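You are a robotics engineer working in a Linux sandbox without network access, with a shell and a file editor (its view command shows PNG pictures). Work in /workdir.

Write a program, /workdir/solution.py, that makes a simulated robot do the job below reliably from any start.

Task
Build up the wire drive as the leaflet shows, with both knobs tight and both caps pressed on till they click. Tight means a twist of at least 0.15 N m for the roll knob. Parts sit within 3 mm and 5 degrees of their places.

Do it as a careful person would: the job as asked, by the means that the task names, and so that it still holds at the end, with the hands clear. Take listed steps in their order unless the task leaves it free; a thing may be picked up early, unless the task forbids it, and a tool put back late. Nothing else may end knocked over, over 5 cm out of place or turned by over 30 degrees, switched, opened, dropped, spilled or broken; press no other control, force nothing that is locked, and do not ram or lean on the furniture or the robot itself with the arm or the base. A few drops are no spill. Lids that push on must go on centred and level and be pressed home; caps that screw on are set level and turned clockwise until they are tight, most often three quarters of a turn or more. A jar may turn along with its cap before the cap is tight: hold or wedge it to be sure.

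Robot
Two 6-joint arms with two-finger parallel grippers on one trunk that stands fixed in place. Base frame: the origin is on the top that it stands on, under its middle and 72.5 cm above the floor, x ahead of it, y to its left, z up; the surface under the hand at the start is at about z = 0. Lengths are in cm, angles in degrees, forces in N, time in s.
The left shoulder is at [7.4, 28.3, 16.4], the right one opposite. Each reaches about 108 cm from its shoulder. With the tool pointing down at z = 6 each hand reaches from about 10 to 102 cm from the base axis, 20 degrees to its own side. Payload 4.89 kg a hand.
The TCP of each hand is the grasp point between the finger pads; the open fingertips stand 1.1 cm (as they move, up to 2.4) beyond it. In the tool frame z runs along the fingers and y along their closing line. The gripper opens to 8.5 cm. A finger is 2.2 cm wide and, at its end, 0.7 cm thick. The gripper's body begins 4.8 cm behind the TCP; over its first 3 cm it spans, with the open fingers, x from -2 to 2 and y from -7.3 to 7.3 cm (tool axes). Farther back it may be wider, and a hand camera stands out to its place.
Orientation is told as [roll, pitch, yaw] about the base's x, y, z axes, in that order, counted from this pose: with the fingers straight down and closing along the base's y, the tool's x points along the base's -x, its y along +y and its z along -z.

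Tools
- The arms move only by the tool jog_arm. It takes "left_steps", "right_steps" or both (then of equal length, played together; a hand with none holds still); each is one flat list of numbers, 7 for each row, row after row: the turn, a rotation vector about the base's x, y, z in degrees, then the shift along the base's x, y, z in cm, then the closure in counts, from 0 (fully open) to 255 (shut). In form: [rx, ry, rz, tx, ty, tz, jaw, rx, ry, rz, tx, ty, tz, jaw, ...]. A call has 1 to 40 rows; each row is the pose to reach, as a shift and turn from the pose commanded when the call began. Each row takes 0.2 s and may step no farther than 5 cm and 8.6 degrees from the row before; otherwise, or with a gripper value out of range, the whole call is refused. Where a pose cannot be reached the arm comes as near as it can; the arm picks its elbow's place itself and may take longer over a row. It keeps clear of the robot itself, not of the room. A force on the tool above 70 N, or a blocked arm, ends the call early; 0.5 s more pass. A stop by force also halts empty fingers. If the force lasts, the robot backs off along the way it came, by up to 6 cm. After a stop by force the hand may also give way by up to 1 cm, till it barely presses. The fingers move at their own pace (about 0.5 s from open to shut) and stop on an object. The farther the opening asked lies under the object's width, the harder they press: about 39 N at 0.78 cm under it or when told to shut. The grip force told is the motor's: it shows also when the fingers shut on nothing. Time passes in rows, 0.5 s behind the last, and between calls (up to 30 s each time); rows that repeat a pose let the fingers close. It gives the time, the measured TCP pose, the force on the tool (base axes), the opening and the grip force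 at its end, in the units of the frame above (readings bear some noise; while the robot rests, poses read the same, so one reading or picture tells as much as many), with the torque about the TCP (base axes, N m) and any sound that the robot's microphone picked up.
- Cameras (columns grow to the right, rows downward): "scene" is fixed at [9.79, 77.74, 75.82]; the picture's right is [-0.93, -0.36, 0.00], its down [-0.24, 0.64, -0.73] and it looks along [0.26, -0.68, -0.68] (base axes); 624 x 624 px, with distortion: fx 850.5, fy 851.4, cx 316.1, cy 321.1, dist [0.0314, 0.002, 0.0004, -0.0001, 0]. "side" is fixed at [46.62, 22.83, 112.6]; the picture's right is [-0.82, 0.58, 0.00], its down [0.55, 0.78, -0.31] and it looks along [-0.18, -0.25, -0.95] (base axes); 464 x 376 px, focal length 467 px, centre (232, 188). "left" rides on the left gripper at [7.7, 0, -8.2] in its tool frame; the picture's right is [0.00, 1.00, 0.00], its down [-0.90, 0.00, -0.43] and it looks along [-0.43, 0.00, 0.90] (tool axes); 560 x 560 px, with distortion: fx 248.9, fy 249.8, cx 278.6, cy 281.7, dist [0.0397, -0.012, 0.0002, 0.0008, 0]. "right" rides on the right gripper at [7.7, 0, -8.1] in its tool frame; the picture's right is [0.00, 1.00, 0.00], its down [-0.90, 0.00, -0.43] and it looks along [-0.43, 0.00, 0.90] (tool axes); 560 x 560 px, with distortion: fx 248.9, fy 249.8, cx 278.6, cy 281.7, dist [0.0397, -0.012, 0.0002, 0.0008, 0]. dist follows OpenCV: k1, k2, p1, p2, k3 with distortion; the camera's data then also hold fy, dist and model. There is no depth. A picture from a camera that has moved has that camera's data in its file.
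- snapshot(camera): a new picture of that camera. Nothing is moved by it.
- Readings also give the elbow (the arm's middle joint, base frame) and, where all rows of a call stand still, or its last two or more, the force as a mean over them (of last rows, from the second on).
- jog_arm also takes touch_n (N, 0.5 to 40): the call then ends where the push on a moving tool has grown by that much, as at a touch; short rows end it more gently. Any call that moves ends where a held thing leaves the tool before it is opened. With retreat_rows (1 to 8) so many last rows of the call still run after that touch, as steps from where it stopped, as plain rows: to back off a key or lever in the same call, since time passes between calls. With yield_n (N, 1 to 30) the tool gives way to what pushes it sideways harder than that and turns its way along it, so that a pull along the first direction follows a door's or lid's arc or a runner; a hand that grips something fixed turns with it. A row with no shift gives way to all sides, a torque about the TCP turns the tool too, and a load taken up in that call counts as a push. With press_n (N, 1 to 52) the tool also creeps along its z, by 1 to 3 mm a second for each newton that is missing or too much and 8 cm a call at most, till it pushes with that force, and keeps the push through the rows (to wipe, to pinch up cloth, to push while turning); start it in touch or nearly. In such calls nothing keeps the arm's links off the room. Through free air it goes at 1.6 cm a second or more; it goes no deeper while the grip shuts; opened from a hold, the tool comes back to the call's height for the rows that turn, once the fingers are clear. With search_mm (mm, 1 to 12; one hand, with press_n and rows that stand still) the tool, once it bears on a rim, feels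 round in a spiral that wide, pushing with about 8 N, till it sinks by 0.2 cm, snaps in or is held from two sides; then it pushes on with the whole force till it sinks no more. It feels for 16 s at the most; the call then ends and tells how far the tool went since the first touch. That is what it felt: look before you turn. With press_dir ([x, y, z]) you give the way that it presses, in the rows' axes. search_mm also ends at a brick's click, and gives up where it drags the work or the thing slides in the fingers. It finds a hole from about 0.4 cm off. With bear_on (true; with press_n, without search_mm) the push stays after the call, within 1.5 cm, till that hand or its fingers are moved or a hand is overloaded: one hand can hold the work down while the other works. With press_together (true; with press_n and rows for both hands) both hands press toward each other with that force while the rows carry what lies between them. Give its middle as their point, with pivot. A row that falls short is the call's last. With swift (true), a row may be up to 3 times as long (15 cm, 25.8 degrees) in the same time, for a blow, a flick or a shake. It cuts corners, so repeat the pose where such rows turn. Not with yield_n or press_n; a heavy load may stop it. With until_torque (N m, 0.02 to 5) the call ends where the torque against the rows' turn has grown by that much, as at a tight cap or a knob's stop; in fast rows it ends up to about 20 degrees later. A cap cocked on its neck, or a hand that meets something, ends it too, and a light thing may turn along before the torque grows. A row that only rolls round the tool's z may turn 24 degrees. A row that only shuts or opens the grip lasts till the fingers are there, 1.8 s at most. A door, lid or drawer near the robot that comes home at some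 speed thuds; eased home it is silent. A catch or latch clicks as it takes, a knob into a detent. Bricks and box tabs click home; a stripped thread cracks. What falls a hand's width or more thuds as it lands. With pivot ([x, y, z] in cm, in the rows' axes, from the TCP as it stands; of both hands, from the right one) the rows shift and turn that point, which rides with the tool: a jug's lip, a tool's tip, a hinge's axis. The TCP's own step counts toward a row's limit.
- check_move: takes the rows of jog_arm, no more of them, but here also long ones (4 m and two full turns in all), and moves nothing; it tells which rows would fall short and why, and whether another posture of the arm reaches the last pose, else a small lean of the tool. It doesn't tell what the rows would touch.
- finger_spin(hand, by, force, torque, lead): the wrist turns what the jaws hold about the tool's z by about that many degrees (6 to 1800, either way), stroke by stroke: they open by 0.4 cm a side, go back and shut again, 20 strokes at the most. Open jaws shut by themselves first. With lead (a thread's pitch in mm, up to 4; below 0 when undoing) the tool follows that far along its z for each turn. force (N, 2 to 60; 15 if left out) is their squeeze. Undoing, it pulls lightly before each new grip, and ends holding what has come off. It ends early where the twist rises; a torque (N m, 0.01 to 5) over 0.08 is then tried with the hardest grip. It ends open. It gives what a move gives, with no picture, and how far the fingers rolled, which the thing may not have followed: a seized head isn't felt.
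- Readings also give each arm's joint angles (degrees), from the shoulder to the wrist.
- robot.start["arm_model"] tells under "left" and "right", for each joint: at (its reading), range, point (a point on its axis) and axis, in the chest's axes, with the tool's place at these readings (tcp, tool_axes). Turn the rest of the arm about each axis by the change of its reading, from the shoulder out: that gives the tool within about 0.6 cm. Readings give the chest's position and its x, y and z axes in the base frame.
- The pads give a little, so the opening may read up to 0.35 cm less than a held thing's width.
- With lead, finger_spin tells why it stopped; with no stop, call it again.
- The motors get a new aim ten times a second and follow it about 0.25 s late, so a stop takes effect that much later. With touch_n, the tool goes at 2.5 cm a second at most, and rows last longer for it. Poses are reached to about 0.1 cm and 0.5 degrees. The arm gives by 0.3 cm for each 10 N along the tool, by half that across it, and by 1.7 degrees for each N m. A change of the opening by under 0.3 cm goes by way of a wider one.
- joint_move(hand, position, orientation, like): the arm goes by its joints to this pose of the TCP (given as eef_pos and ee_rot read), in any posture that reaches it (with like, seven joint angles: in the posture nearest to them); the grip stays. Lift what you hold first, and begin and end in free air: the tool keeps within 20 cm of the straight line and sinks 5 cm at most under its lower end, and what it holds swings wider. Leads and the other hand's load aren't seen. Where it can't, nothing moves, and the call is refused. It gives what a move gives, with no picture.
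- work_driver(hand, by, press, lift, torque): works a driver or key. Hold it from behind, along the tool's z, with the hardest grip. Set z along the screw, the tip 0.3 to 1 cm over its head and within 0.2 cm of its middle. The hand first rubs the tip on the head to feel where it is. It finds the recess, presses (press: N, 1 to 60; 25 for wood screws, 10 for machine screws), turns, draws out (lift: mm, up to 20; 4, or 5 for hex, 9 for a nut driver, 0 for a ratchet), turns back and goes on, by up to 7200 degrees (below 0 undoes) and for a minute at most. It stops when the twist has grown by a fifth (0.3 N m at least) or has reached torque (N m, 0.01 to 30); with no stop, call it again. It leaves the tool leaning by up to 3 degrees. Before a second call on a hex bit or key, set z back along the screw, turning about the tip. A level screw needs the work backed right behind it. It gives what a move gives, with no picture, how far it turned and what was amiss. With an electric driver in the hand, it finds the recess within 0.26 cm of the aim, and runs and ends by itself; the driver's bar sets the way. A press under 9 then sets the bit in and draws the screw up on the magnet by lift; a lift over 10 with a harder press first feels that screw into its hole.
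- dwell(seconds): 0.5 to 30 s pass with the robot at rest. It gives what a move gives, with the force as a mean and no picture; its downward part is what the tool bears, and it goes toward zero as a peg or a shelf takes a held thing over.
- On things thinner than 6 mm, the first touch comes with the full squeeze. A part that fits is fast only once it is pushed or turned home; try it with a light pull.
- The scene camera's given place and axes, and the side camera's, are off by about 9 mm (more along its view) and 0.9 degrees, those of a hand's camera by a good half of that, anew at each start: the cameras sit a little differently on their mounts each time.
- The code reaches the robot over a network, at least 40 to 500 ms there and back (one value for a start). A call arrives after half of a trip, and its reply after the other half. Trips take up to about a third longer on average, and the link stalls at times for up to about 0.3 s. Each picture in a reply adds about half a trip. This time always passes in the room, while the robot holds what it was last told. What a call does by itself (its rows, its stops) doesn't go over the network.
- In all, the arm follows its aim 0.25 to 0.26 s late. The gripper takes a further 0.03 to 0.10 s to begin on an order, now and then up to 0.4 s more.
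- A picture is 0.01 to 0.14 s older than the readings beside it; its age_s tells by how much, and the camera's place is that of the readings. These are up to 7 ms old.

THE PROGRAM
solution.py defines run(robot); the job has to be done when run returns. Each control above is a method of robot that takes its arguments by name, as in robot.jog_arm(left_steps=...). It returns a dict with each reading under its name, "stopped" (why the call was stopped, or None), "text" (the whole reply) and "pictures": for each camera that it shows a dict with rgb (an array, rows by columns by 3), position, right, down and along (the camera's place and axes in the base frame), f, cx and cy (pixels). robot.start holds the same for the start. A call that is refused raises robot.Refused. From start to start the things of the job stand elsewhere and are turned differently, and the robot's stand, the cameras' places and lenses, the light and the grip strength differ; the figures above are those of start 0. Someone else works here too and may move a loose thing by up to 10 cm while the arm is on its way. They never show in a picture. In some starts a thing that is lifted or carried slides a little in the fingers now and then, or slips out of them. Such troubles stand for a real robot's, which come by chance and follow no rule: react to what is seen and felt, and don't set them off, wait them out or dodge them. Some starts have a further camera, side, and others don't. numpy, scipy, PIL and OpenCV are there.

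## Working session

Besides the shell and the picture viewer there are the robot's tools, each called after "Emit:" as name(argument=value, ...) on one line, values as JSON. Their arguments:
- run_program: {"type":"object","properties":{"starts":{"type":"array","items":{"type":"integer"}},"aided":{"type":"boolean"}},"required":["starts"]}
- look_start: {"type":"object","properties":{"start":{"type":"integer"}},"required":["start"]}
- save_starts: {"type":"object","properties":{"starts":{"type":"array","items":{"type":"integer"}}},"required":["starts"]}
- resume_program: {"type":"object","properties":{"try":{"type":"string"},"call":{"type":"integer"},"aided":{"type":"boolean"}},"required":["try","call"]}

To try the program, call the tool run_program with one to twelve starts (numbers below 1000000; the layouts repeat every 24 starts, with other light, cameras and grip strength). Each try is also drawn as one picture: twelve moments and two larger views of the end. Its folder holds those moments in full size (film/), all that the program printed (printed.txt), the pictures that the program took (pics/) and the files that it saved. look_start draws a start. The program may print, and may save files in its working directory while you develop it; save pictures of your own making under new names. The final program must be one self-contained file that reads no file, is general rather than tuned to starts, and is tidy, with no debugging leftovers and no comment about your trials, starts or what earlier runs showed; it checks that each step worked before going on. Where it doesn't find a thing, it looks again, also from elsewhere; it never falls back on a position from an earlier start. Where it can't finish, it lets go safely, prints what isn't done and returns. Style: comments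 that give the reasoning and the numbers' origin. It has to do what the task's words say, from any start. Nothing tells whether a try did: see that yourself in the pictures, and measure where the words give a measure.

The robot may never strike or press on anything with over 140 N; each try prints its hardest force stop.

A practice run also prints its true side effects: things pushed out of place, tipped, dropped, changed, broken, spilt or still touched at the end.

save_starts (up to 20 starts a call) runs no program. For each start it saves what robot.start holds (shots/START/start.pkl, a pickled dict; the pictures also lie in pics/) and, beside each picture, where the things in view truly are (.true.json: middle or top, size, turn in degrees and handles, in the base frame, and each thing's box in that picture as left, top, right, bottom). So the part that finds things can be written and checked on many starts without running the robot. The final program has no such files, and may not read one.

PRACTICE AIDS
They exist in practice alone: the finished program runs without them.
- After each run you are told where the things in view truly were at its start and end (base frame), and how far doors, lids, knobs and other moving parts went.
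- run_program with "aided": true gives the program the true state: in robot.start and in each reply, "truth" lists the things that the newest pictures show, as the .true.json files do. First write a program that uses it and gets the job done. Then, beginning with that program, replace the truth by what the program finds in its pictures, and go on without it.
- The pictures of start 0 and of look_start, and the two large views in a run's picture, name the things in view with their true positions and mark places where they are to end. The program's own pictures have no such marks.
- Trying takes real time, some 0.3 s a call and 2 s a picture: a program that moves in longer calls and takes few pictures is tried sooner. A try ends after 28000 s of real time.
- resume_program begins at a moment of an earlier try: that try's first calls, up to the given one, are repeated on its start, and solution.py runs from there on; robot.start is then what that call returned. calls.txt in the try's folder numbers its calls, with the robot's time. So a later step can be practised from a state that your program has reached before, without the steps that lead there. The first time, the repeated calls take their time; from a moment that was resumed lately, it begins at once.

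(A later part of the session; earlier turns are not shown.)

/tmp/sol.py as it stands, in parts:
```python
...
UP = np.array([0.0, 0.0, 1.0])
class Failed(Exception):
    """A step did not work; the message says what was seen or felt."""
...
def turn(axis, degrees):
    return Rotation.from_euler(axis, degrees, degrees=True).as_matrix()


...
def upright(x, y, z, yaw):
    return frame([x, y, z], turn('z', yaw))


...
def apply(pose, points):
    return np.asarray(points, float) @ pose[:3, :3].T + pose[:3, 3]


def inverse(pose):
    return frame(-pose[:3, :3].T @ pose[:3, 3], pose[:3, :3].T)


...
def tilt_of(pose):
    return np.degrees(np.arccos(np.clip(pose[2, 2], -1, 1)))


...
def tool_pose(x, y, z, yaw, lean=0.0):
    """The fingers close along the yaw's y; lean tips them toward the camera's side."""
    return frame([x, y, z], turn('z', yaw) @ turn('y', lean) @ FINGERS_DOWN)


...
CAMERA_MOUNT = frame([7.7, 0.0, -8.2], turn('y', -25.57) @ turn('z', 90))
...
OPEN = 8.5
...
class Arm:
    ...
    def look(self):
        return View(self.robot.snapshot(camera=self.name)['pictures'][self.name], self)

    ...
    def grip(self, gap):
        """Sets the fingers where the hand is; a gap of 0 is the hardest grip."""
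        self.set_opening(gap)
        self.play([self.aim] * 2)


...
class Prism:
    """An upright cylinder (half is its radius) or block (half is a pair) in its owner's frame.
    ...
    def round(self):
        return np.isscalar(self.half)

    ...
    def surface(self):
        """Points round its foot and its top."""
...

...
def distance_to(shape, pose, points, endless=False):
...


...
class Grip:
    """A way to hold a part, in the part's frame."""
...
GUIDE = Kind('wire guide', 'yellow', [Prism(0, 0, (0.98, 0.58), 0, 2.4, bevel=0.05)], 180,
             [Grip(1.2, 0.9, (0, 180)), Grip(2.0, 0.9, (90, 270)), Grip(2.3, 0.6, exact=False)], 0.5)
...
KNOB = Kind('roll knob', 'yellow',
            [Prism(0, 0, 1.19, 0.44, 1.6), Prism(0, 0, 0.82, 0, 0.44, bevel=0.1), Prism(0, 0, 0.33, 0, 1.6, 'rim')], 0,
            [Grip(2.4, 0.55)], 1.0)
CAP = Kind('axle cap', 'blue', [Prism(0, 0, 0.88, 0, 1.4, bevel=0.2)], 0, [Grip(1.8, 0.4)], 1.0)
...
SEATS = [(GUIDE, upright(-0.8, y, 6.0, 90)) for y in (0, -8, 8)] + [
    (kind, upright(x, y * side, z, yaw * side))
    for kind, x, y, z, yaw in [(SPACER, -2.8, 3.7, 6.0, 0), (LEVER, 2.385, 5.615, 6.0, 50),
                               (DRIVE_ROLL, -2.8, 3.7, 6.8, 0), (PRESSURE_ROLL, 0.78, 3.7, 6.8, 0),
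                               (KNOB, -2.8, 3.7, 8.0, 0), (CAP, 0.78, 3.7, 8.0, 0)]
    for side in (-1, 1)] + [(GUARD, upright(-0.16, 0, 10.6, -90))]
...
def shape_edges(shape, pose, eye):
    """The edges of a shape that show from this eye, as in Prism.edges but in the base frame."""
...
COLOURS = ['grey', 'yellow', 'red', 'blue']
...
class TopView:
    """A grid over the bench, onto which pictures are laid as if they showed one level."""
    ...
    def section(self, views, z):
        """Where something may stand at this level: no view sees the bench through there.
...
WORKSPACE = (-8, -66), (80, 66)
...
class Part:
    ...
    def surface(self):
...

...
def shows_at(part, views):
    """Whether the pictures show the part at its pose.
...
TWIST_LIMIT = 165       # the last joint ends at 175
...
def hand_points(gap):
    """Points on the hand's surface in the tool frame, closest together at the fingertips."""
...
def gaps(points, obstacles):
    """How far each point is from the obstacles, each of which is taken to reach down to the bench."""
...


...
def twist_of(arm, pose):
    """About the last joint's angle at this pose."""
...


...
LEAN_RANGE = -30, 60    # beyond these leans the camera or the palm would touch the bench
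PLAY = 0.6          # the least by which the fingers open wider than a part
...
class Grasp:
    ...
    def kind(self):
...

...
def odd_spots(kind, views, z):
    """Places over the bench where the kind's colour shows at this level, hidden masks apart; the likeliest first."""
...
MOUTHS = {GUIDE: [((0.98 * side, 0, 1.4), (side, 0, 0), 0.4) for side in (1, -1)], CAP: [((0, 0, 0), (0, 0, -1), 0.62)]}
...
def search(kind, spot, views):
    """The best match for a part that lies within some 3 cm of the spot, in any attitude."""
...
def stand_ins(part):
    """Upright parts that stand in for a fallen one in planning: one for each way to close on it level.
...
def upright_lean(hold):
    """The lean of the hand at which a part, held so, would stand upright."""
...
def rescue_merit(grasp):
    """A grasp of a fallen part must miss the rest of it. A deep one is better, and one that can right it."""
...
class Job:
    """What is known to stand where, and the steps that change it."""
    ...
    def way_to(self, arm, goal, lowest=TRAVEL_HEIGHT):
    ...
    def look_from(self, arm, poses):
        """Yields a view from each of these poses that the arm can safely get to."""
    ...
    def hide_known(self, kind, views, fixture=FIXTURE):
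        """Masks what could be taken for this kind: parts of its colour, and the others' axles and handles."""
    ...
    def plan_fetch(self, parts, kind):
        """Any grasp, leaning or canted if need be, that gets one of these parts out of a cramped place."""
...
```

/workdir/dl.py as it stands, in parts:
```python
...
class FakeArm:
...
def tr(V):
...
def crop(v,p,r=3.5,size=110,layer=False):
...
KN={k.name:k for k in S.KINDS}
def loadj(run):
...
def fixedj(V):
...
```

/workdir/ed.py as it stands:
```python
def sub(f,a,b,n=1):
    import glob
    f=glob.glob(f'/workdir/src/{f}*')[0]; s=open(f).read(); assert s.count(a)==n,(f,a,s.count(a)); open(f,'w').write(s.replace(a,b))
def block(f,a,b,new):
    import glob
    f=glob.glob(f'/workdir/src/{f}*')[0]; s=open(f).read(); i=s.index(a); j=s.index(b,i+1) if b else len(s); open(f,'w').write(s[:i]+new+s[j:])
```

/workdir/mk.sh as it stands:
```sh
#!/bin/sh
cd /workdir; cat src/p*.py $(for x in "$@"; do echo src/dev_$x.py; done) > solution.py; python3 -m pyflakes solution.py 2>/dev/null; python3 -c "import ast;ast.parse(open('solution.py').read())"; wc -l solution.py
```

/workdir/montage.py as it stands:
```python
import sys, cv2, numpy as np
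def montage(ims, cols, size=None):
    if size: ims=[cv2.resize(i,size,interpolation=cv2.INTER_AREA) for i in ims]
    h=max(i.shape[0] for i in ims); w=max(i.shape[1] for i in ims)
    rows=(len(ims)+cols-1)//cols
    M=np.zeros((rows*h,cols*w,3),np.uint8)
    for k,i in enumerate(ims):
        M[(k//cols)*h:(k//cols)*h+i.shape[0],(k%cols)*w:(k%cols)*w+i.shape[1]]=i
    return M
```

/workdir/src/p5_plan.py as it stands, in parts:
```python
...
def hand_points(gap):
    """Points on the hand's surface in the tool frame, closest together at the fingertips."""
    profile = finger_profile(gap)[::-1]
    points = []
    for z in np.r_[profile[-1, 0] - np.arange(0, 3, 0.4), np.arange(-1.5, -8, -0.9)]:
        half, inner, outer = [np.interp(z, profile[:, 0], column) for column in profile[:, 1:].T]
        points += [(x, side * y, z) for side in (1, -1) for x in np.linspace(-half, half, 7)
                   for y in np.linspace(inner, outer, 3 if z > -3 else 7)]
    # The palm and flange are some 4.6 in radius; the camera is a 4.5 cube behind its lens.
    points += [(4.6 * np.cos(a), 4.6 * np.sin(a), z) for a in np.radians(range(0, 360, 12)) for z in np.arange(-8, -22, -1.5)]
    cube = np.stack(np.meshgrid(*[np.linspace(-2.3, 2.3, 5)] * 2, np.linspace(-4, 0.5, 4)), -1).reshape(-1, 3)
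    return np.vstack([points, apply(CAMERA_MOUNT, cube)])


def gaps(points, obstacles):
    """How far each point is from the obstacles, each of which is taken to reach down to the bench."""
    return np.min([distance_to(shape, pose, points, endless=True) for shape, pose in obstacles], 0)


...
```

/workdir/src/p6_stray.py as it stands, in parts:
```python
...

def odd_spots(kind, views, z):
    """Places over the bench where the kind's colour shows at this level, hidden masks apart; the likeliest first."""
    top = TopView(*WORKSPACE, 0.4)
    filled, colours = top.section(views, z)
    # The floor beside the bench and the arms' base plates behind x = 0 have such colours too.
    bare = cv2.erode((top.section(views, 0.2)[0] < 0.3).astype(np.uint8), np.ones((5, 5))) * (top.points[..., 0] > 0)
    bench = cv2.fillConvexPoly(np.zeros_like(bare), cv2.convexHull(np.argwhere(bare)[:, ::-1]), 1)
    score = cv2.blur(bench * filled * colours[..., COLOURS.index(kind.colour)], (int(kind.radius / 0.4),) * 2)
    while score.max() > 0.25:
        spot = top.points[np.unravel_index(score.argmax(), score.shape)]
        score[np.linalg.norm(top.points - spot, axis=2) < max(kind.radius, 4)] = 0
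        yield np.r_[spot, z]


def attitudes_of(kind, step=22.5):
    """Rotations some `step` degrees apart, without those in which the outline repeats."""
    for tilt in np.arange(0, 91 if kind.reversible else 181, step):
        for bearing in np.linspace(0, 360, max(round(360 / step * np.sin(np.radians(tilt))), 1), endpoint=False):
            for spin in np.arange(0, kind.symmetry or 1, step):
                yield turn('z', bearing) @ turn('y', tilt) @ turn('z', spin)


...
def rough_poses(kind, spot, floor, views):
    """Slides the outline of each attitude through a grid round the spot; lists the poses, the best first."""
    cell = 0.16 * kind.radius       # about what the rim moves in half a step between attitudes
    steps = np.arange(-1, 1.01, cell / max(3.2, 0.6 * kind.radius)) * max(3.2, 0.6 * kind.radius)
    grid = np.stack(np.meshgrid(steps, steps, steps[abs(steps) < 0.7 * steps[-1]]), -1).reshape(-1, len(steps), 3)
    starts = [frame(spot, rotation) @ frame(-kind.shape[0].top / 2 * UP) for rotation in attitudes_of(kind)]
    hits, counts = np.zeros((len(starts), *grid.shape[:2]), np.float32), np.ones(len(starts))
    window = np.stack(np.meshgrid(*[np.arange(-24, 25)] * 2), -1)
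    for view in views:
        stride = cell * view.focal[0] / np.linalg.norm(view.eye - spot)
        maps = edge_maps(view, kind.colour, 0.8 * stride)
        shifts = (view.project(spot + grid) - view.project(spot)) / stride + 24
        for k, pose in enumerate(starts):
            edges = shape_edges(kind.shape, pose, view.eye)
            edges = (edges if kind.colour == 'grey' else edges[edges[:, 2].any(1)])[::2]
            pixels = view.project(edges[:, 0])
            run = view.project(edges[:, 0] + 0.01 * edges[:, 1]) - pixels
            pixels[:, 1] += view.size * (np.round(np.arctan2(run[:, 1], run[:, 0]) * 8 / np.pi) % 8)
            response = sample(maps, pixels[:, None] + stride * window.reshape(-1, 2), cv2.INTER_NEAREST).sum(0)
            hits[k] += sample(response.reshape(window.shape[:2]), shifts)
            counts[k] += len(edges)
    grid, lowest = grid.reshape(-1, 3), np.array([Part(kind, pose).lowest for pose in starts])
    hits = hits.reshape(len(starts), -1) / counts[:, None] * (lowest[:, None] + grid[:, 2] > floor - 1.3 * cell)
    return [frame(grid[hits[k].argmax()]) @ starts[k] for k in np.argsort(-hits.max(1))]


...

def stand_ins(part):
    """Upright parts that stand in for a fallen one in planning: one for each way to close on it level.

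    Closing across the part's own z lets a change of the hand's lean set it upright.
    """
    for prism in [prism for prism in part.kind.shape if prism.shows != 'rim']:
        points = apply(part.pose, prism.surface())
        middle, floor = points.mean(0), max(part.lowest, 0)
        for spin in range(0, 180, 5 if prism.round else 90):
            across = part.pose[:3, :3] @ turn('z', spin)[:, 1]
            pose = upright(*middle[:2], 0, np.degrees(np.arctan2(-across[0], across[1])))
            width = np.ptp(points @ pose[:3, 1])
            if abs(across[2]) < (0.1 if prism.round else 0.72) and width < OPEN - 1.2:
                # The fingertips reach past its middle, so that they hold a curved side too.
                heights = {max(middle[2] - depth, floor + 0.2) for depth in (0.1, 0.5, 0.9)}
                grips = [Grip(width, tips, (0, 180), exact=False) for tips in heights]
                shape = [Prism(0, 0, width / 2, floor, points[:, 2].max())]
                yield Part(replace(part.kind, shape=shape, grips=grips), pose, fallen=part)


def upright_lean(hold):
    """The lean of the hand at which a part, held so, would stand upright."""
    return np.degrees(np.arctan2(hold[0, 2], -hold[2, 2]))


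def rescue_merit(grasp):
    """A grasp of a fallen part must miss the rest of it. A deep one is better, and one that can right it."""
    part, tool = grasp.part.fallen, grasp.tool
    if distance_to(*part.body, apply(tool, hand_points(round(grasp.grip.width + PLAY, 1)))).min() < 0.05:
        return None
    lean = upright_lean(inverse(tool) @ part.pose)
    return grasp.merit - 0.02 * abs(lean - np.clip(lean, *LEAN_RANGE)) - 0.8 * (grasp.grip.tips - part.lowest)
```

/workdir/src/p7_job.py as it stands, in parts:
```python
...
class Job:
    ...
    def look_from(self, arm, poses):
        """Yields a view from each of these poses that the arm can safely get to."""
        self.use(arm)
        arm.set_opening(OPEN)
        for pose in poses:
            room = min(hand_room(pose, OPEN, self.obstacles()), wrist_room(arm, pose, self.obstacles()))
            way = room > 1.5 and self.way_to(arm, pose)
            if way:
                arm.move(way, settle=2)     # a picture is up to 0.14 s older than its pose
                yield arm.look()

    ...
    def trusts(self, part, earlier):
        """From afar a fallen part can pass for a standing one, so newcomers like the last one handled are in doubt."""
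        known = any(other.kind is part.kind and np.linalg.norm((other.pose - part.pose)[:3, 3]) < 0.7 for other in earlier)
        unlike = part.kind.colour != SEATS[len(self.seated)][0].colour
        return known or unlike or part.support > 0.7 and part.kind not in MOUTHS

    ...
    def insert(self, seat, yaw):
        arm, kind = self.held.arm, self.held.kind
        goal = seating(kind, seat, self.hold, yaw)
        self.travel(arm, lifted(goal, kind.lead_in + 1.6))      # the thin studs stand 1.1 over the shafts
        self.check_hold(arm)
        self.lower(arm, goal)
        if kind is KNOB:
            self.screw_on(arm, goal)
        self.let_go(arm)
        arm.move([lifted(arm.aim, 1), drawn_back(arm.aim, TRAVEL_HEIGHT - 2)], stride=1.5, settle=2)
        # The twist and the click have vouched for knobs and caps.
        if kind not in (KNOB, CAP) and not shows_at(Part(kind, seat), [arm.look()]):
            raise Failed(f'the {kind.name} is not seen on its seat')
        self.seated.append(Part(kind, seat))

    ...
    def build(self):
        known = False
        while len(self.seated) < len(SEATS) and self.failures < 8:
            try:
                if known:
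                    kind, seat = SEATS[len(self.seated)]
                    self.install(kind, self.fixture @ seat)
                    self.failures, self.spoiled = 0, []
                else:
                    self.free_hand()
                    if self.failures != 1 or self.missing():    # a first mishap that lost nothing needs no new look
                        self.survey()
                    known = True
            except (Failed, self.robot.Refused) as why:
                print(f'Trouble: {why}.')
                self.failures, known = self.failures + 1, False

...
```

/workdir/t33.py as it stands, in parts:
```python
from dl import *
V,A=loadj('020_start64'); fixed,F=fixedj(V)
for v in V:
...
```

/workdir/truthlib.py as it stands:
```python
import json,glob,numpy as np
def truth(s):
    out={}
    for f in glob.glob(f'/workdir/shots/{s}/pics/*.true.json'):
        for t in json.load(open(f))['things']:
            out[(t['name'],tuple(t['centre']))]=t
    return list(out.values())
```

View /workdir/v/a.png

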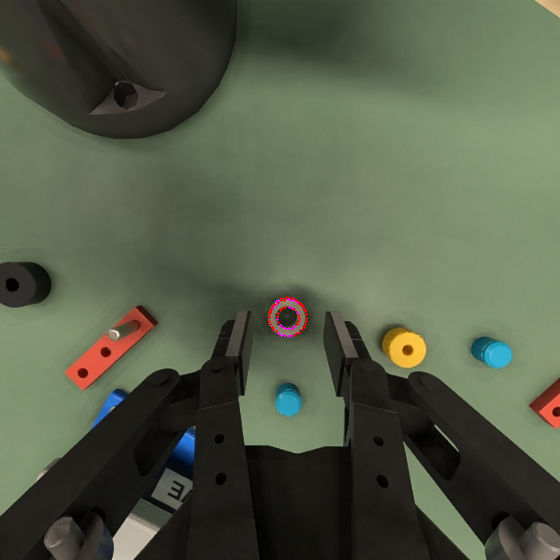

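```bash
cd /workdir; cat > /tmp/e.py <<'E'
from ed import *
block('p5',"    # The palm and flange are some","def gaps(",'''    # The palm and flange are some 4.6 in radius; the camera is a 4.5 cube behind its lens.
    # Their undersides are filled in closely enough for no pin of the fixture to pass between the points.
    rings = [(radius, -8) for radius in np.arange(2.6, 4.7, 0.5)] + [(4.6, z) for z in np.arange(-9.5, -22, -2)]
    points += [(radius * np.cos(a), radius * np.sin(a), z) for radius, z in rings for a in np.radians(range(0, 360, 9))]
    cube = [(x, y, z) for z, count in ((0.5, 8), (-1, 4), (-2.5, 4), (-4, 4))
            for x, y in product(np.linspace(-2.3, 2.3, count), repeat=2)]
    return np.vstack([points, apply(CAMERA_MOUNT, cube)])


''')
block('p6','def odd_spots','def attitudes_of','''def odd_spots(kind, views, z):
    """Places over the bench where the kind's colour shows at this level, hidden masks apart; the likeliest first."""
    top = TopView(*WORKSPACE, 0.4)
    # The floor beside the bench and the arms' base plates behind x = 0 have such colours too.
    bare = cv2.erode((top.section(views, 0.2)[0] < 0.3).astype(np.uint8), np.ones((5, 5))) * (top.points[..., 0] > 0)
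    bench = cv2.fillConvexPoly(np.zeros_like(bare), cv2.convexHull(np.argwhere(bare)[:, ::-1]), 1)
    # Nearly all views must show something there, but metal may mirror a lamp in half of them.
    colours = top.section(views, z)[1]
    score = bench * colours.sum(2) ** 5 * np.sqrt(colours[..., COLOURS.index(kind.colour)])
    score = cv2.blur(score, (int(kind.radius / 0.4),) * 2)
    while score.max() > 0.25:
        spot = top.points[np.unravel_index(score.argmax(), score.shape)]
        score[np.linalg.norm(top.points - spot, axis=2) < max(kind.radius, 4)] = 0
        yield np.r_[spot, z]


''')
block('p6','def stand_ins','def upright_lean','''def stand_ins(part):
    """Upright parts that stand in for a fallen one in planning: one for each way to close on it level."""
    ways = [(apply(part.pose, prism.surface()), turn('z', spin)[:, 1], 0.1 if prism.round else 0.72)
            for prism in part.kind.shape if prism.shows != 'rim' for spin in range(0, 180, 5 if prism.round else 90)]
    floor = max(part.lowest, 0)
    for points, way, slope in ways + [(part.surface, UP, 0.5)]:
        across, middle = part.pose[:3, :3] @ way, (points.min(0) + points.max(0)) / 2
        pose = upright(*middle[:2], 0, np.degrees(np.arctan2(-across[0], across[1])))
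        width = np.ptp(points @ pose[:3, 1])
        if abs(across[2]) < slope and width < OPEN - 1.2:
            # The fingertips reach past its middle, so that they hold a curved side too.
            heights = {max(middle[2] - depth, floor + 0.2) for depth in (0.1, 0.5, 0.9)}
            grips = [Grip(width, tips, (0, 180), exact=False) for tips in heights]
            shape = [Prism(0, 0, width / 2, floor, points[:, 2].max())]
            yield Part(replace(part.kind, shape=shape, grips=grips), pose, fallen=part)


''')
block('p6','def rescue_merit',None,'''def rescue_merit(grasp):
    """A grasp of a fallen part must miss the rest of it. A deep one is better, and one that can right it.

    A change of the hand's lean rights a part that is held across its own z, but not one held by its ends.
    """
    part, tool = grasp.part.fallen, grasp.tool
    if distance_to(*part.body, apply(tool, hand_points(round(grasp.grip.width + PLAY, 1)))).min() < 0.05:
        return None
    hold = inverse(tool) @ part.pose
    short = upright_lean(hold) - np.clip(upright_lean(hold), *LEAN_RANGE) if abs(hold[1, 2]) < 0.5 else 150
    return grasp.merit - 0.02 * abs(short) - 0.8 * (grasp.grip.tips - part.lowest)
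''')
sub('p7','''        # The twist and the click have vouched for knobs and caps.
        if kind not in (KNOB, CAP) and not shows_at(Part(kind, seat), [arm.look()]):
            raise Failed(f'the {kind.name} is not seen on its seat')
''','''        # The twist and the click have vouched for knobs and caps. A gleam may spoil the first look at the others.
        if kind not in (KNOB, CAP) and not shows_at(Part(kind, seat), [arm.look()]):
            poses = [arm.aim @ upright(0, 0, -3, swivel) for swivel in (70, -70, 140, -140)]
            if not any(shows_at(Part(kind, seat), [view]) for view in self.look_from(arm, poses)):
                raise Failed(f'the {kind.name} is not seen on its seat')
''')
sub('p7','''            way = room > 1.5 and self.way_to(arm, pose)
''','''            way = room > 1.5 and abs(twist_of(arm, pose)) < TWIST_LIMIT and self.way_to(arm, pose)
''')
sub('p7',"self.failures < 8","self.failures < 10")
E
python3 /tmp/e.py; python3 t29.py 020_start60 020_start61 020_start63 020_start64 020_start66 019_start62 2>&1 | sed 's/\.0//g; s/020_start//' | cut -c1-170; sed -n 1,200p t15.py | head -40
```

```text
60 77 wire guide [[27, -11]] TRUE [([46, 9, 1], 0), ([16, 21, 1], 0), ([27, -11, 1], 0)]
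60 175 wire guide [[27, -11]] TRUE [([35, -15, 7], 0), ([35, -23, 7], 0), ([27, -11, 1], 0)]
60 388 wire guide [[26, -6]] TRUE [([35, -15, 7], 0), ([35, -23, 7], 0), ([26, -7, 1], 90)]
60 608 wire guide [[22, -11]] TRUE [([35, -15, 7], 0), ([35, -23, 7], 0), ([22, -11, 1], 90)]
61 73 wire guide [[2, -13]] TRUE [([3, -13, 1], 90), ([4, 11, 1], 0), ([20, -4, 1], 0)]
61 203 wire guide [[41, -18]] TRUE [([41, -18, 1], 0), ([4, 11, 1], 0), ([20, -4, 1], 0)]
61 306 wire guide [[20, -4]] TRUE [([41, -18, 1], 0), ([35, -5, 7], 0), ([20, -4, 1], 0)]
61 447 roll spacer [[35, -29], [6, 33], [9, -34]] TRUE [([21, 10, 0], 0), ([35, -28, 0], 180)]
61 447 axle cap [[33, -28]] TRUE [([29, 7, 1], 0), ([33, -28, 1], 0)]
63 74 wire guide [[38, 43]] TRUE [([37, 43, 1], 0), ([15, -19, 1], 0), ([9, 5, 1], 0)]
63 74 axle cap [[20, -27]] TRUE [([42, 15, 1], 0), ([20, -26, 1], 0)]
63 464 drive roll [[34, 38]] TRUE [([28, -4, 7], 180), ([34, 37, 1], 22)]
64 78 wire guide [[37, -33]] TRUE [([37, -34, 1], 0), ([47, -24, 1], 0), ([18, -45, 1], 0)]
64 430 roll knob [[53, -27]] TRUE [([15, -15, 1], 0), ([53, -27, 1], 0)]
66 77 wire guide [] TRUE [([30, 26, 1], 0), ([27, -1, 7], 0), ([32, 14, 1], 0)]
66 459 drive roll [[12, -48]] TRUE [([33, -2, 7], 12), ([32, -20, 1], 0)]
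019_start62 160 roll spacer [[33, -37], [34, -42], [33, -33], [3, -22]] TRUE [([28, -9, 6], 0), ([36, 0, 6], 0)]
019_start62 444 drive roll [[34, -42], [32, -37], [32, -33]] TRUE [([28, -9, 7], 0), ([52, -19, 1], 0)]
019_start62 634 pressure roll [[33, -37], [33, -33], [34, -42]] TRUE [([30, 15, 1], 0), ([-66, -28, -71], 90)]
019_start62 802 pressure roll [[33, -36], [33, -32], [5, 33], [4, -22]] TRUE [([30, 15, 1], 0), ([-66, -28, -71], 90)]
from dl import *
import t8,time
L=pickle.load(open('layouts.pkl','rb'))
def job(n):
    A={k:FakeArm(k) for k in('left','right')}
    for k in A: A[k].aim=S.tool_pose(42,59*A[k].side,36,0); A[k].gap=8.5; A[k].twist=0
    J=S.Job.__new__(S.Job); J.arms=list(A.values()); J.own_body=[(S.TRUNK,np.eye(4))]+BASES; F=L[n]['F']; J.fixed=J.own_body+[(getattr(S,k),p) for k,p in L[n]['sur']]+[(S.FIXTURE,F)]; J.fixture=F
    J.loose=[S.Part(KN[k],p) for k,p in L[n]['parts']]; J.seated=[]; J.held=None; J.reaches=lambda a,t:True; J.spoiled=[]; J.unsure=[]
    return J
if __name__=='__main__':
  for n in map(int,sys.argv[1:]):
    J=job(n); o=[]
    for kind,seat in S.SEATS:
        seat=J.fixture@seat; p=J.plan_direct(kind,seat)
        if p:
            g=p[0]
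            if g.room<.4: o.append('tight '+t8.G(g))
        else:
            g=J.plan_fetch([p for p in J.loose if p.kind is kind],kind); o.append('FETCH '+(t8.G(g) if g else 'NONE '+kind.name+str([(p.pose[:2,3]-J.fixture[:2,3]).round(1) for p in J.loose if p.kind is kind])))
        if g: J.loose.remove(g.part)
        else: J.loose.remove([p for p in J.loose if p.kind is kind][0])
        J.seated.append(S.Part(kind,seat))
    print(n,J.fixture[:2,3],*['\n    '+x for x in o],flush=True)
```

```bash
cd /workdir; cat > t34.py <<'E'
from dl import *
out={}
for run in ['020_start61','020_start63','020_start64','020_start65','020_start66']:
    V,A=loadj(run); fixedj(V)
    for v in V:
        if v.tag not in('pick','inspect','check_hold'): continue
        for t in v.log['truth'] or []:
            if t['name'] in('drive roll','roll spacer') and t['tilt'] in(0,180) and np.linalg.norm(v.eye-t['centre'])<16.5 and t['centre'][2]<1:
                im=crop(v,np.array(t['centre']),2.4,190)
                if im is not None: out.setdefault((t['name'],t['tilt']),[]).append(im)
rows=[]
for k in sorted(out):
    print(k,len(out[k])); ims=out[k][::max(1,len(out[k])//6)][:6]; rows.append(np.hstack(ims+[0*ims[0]]*(6-len(ims))))
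cv2.imwrite('v/a.png',np.vstack(rows))
E
python3 t34.py; (for n in $(seq 0 23); do echo $n; done | xargs -P 6 -n 4 python3 t15.py 2>&1 | grep -c "FETCH\|Error"; nproc)
```

```text
('drive roll', 0) 20
('drive roll', 180) 4
('roll spacer', 0) 20
('roll spacer', 180) 3
87
2
```

View /workdir/v/a.png

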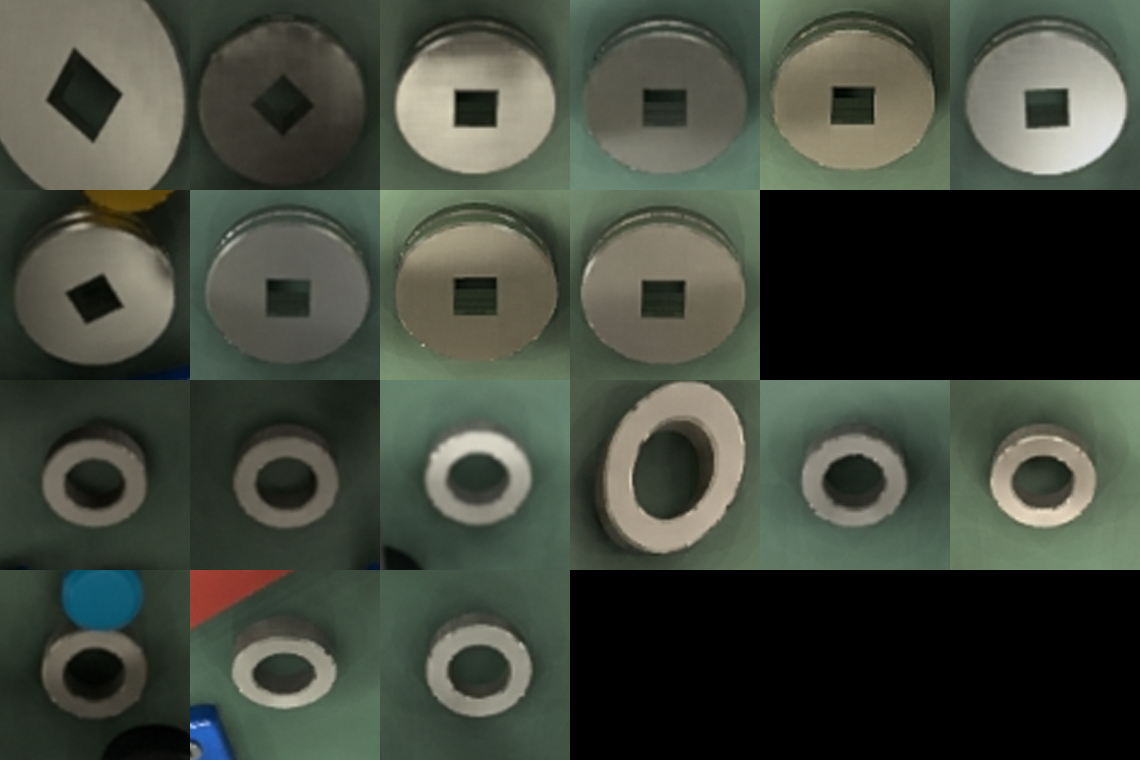

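```bash
cd /workdir; python3 t15.py $(seq 0 11) > /tmp/p1.txt 2>&1 & cd /workdir; sleep 1; python3 t15.py $(seq 12 23) > /tmp/p2.txt 2>&1; wait; cat /tmp/p1.txt /tmp/p2.txt | grep -c FETCH; cat /tmp/p1.txt /tmp/p2.txt | grep -c "^[0-9]"; grep -h "Error\|NONE\|Failed" /tmp/p1.txt /tmp/p2.txt; grep -h "room 0\.[012]" /tmp/p1.txt /tmp/p2.txt | cut -c1-170
```

```text
87
24
```

```bash
cd /workdir; cat > t35.py <<'E'
from dl import *
import time
def ctx(V,fixed,F,c):
    nx=[v for v in V if v.log['call']<=c][-1]
    J=S.Job.__new__(S.Job); J.fixed=fixed; J.fixture=F; J.loose=[S.Part(KN[n],p) for n,p in nx.log['loose']]; J.seated=[S.Part(k,F@p) for k,p in S.SEATS[:nx.log['step']]]
    A={k:FakeArm(k) for k in('left','right')}
    for k in A: A[k].aim=S.tool_pose(42,59*A[k].side,36,0); A[k].gap=8.5; A[k].twist=0
    J.arms=list(A.values()); J.reaches=lambda a,t:True; J.spoiled=[]; J.held=None
    return J
if __name__=='__main__':
  for run,cs in [('020_start66',[(916,33.2,-41.2),(1446,32.4,-28.8),(1480,38.1,-39.9)]),('020_start61',[(887,26.8,-10.8)]),('020_start63',[(692,21.6,3.6),(721,30.1,20)]),('020_start64',[(925,30,-33.6),(568,52.8,-26.8)])]:
    V,A=loadj(run); fixed,F=fixedj(V)
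    for c,x,y in cs:
        W=[]
        for v in [v for v in V if v.log['call']<=c][::-1][:5]:
            if v.tag!='inspect': break
            W.append(v)
        J=ctx(V,fixed,F,c); J.hide_known(S.KNOB,W); t0=time.time(); p=S.search(S.KNOB,np.array([x,y,.6]),W)
        m=S.apply(p.pose,[0,0,.8]); t=min([t for t in tr(W) if t['name']=='roll knob'] or [dict(centre=m,tilt=None)],key=lambda t:np.linalg.norm(t['centre']-m))
        print(run,c,len(W),m,'tilt %.0f sup %.2f'%(S.tilt_of(p.pose),p.support),t['centre'],t['tilt'],'%.0fs'%(time.time()-t0))
        if S.tilt_of(p.pose)>12:
            g=J.plan_fetch(list(S.stand_ins(p)),S.KNOB); print('    grasp w %.2f tips %.2f lean %d cant %d room %.2f'%(g.grip.width,g.tips,g.lean,g.cant,g.room))
E
python3 t35.py; sed -n 1,30p t24.py; sed -n 1,30p t26.py
```

```text
020_start66 916 5 [ 33.33 -41.79   0.41] tilt 4 sup 0.29 [33.3, -41.7, 0.8] 180 2s
020_start66 1446 5 [ 32.46 -28.42   0.99] tilt 35 sup 0.39 [32.4, -28.5, 1.2] 90 2s
    grasp w 2.44 tips 0.27 lean 0 cant 0 room 4.84
020_start66 1480 5 [ 38.47 -40.15   0.41] tilt 3 sup 0.29 [ 38.47 -40.15   0.41] None 2s
020_start61 887 5 [ 26.69 -10.55   1.08] tilt 12 sup 0.46 [26.7, -10.4, 1.2] 90 2s
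    grasp w 2.47 tips 1.20 lean 60 cant 0 room 0.35
020_start63 692 5 [22.22  3.53  1.15] tilt 43 sup 0.87 [22.2, 3.5, 1.1] 46 2s
    grasp w 2.36 tips 0.41 lean 35 cant 0 room 0.39
020_start63 721 5 [30.06 20.01  0.78] tilt 0 sup 0.84 [30.1, 20.0, 0.8] 0 2s
020_start64 925 4 [ 30.34 -33.37   0.79] tilt 1 sup 0.84 [30.3, -33.4, 0.8] 0 1s
020_start64 568 5 [ 53.07 -26.66   0.79] tilt 1 sup 0.85 [53.1, -26.7, 0.8] 0 2s
from dl import *
import time
for run in sys.argv[1:]:
    V,A=loadj(run); fx,F=fixedj(V)
    groups=[]; 
    for i,v in enumerate(V):
        if v.tag=='look_from':
            if not groups or groups[-1][-1] is not V[i-1] or len(groups[-1])==16: groups.append([])
            groups[-1].append(v)
    for W in groups[:2]:
        step=W[0].log['step']; seated=[S.Part(k,F@p) for k,p in S.SEATS[:step]]
        T=[t for t in tr(W) if t['centre'][2]<3]
        t0=time.time(); P=S.find_parts(W,fx+[p.body for p in seated]); good=[];bad=[]
        for p in P:
            c=S.apply(p.pose,[0,0,0]); m=[t for t in T if t['name']==p.kind.name and np.hypot(*(t['centre'][:2]-c[:2]))<.5]
            (good if m else bad).append((p.kind.name.split()[-1],round(float(p.support),2),round(float(S.colour_share(p,W)),2),*([] if m else c[:2].round().astype(int).tolist())))
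        print(run[4:],len(W),len(good),'/',16-step,'minsup',min(good,key=lambda g:g[1]),'mincol',min(good,key=lambda g:g[2]),'BAD',bad,flush=True)
        for v in W: v.layers={}
from dl import *
# check_hold statistics with shifted starts
R=[]
for run in sorted(glob.glob('runs/018_*')):
    V,A=loadj(run[5:])
    for v in V:
        if v.tag!='check_hold': continue
        v.arm.mount=v.log['mount']; k=KN[v.log['kind']]; sp=0.2,0.03,0.2,0,6,2*(k in (S.DRIVE_ROLL,S.GUARD))
        def f(d):
            e=v.tool@S.frame(d)@v.log['hold']; p,s=S.fit(k.shape,e,[v],sp,(4,3,2,1.5),axes=v.tool[:3,:3]); return s,S.difference(v.tool@v.log['hold'],p)[0]
        n=f([0,0,0]); alt=[f(d) for d in ([.5,0,0],[-.5,0,0],[1.1,0,0],[-1.1,0,0],[0,0,.5])]
        far=[a[0] for a in alt if a[1]>.2]
        R.append((k.name,n[0],n[1],max(far,default=0)))
    del V
for k in KN:
    r=np.array([x[1:] for x in R if x[0]==k]); print(k,len(r),'nominal sup min',np.sort(r[:,0])[:4],'shift max %.2f'%r[:,1].max(),'alt-nom max',np.sort(r[:,2]-r[:,0])[-4:],'alt med %.2f'%np.median(r[:,2]))
```

```bash
cd /workdir; cat > /tmp/e.py <<'E'
from ed import *
sub('p6','''            edges = shape_edges(kind.shape, pose, view.eye)
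            edges = (edges if''','''            edges = shape_edges(kind.shape if kind.reversible else kind.shape[:1], pose, view.eye)
            edges = (edges if''')
E
python3 /tmp/e.py; python3 t35.py; python3 t24.py 020_start61 020_start63 020_start64 020_start65 | cut -c1-200; sed -i "s/runs\/018_\*/runs\/018_start5[0-5]/; s/if v.tag!='check_hold': continue/if v.tag!='check_hold' or v.log['kind']!='roll knob': continue/; s/^for k in KN:/for k in ['roll knob']:/" t26.py; python3 t26.py
```

```text
020_start66 916 5 [ 33.34 -41.77   0.82] tilt 178 sup 0.69 [33.3, -41.7, 0.8] 180 2s
    grasp w 2.40 tips 0.20 lean -25 cant 0 room 7.56
020_start66 1446 5 [ 32.39 -28.49   1.22] tilt 92 sup 0.64 [32.4, -28.5, 1.2] 90 2s
    grasp w 2.34 tips 0.31 lean 60 cant 0 room 1.99
020_start66 1480 5 [ 38.46 -40.16   0.82] tilt 179 sup 0.69 [ 38.46 -40.16   0.82] None 2s
    grasp w 2.39 tips 0.20 lean -25 cant 0 room 6.38
020_start61 887 5 [ 26.72 -10.42   1.21] tilt 91 sup 0.62 [26.7, -10.4, 1.2] 90 2s
    grasp w 1.62 tips 0.31 lean 50 cant 0 room 0.50
020_start63 692 5 [22.22  3.53  1.15] tilt 43 sup 0.87 [22.2, 3.5, 1.1] 46 2s
    grasp w 2.36 tips 0.41 lean 35 cant 0 room 0.39
020_start63 721 5 [30.06 20.01  0.78] tilt 0 sup 0.84 [30.1, 20.0, 0.8] 0 2s
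020_start64 925 4 [ 30.33 -33.36   0.79] tilt 1 sup 0.84 [30.3, -33.4, 0.8] 0 1s
020_start64 568 5 [ 53.07 -26.66   0.79] tilt 1 sup 0.85 [53.1, -26.7, 0.8] 0 1s
start61 16 16 / 16 minsup ('cap', 0.67, 1.0) mincol ('guide', 0.81, 0.8) BAD []
start61 16 15 / 16 minsup ('spacer', 0.58, 1.0) mincol ('guide', 0.7, 0.86) BAD []
start63 16 16 / 16 minsup ('cap', 0.58, 1.0) mincol ('guide', 0.84, 0.87) BAD []
start63 16 15 / 16 minsup ('roll', 0.74, 1.0) mincol ('arm', 0.83, 0.96) BAD []
start64 16 16 / 16 minsup ('roll', 0.69, 1.0) mincol ('guide', 0.92, 0.89) BAD []
start64 16 16 / 16 minsup ('guide', 0.66, 0.61) mincol ('guide', 0.66, 0.61) BAD []
start65 16 16 / 16 minsup ('guide', 0.72, 0.94) mincol ('guide', 0.73, 0.79) BAD []
start65 16 13 / 13 minsup ('guard', 0.72, 1.0) mincol ('arm', 0.91, 0.97) BAD []
roll knob 12 nominal sup min [0.72 0.74 0.75 0.75] shift max 0.15 alt-nom max [-0.4  -0.39 -0.04  0.02] alt med 0.33
```

```bash
cd /workdir; cat > /tmp/e.py <<'E'
from ed import *
sub('p7',"part.support > 0.7 and part.kind not in MOUTHS","part.support > 0.7 and part.kind not in (GUIDE, KNOB, CAP)")
E
python3 /tmp/e.py; grep -h "DROP" runs/020_*/trace.txt | awk '{print $6,$7,$8}' | sort | uniq -c | tr '\n' ';'; sed -i 's/^DROP_P=.*/DROP_P=lambda n:{5:.8,11:.7,15:.9}.get(n,.08)/; s/^DROP_MODES=.*/DROP_MODES=[.55,.3,.15]/' src/dev_drop.py; ./mk.sh log drop
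```

```text
      1 axle cap plate;      3 axle cap way;      1 drive guard tumble;      2 drive roll plate;      3 drive roll tumble;      4 drive roll way;      1 pressure roll plate;      1 pressure roll tumble;      2 pressure roll way;      3 roll knob tumble;      2 roll knob way;      2 roll spacer tumble;      2 roll spacer way;      2 wire guide tumble;      4 wire guide way;1805 solution.py
```

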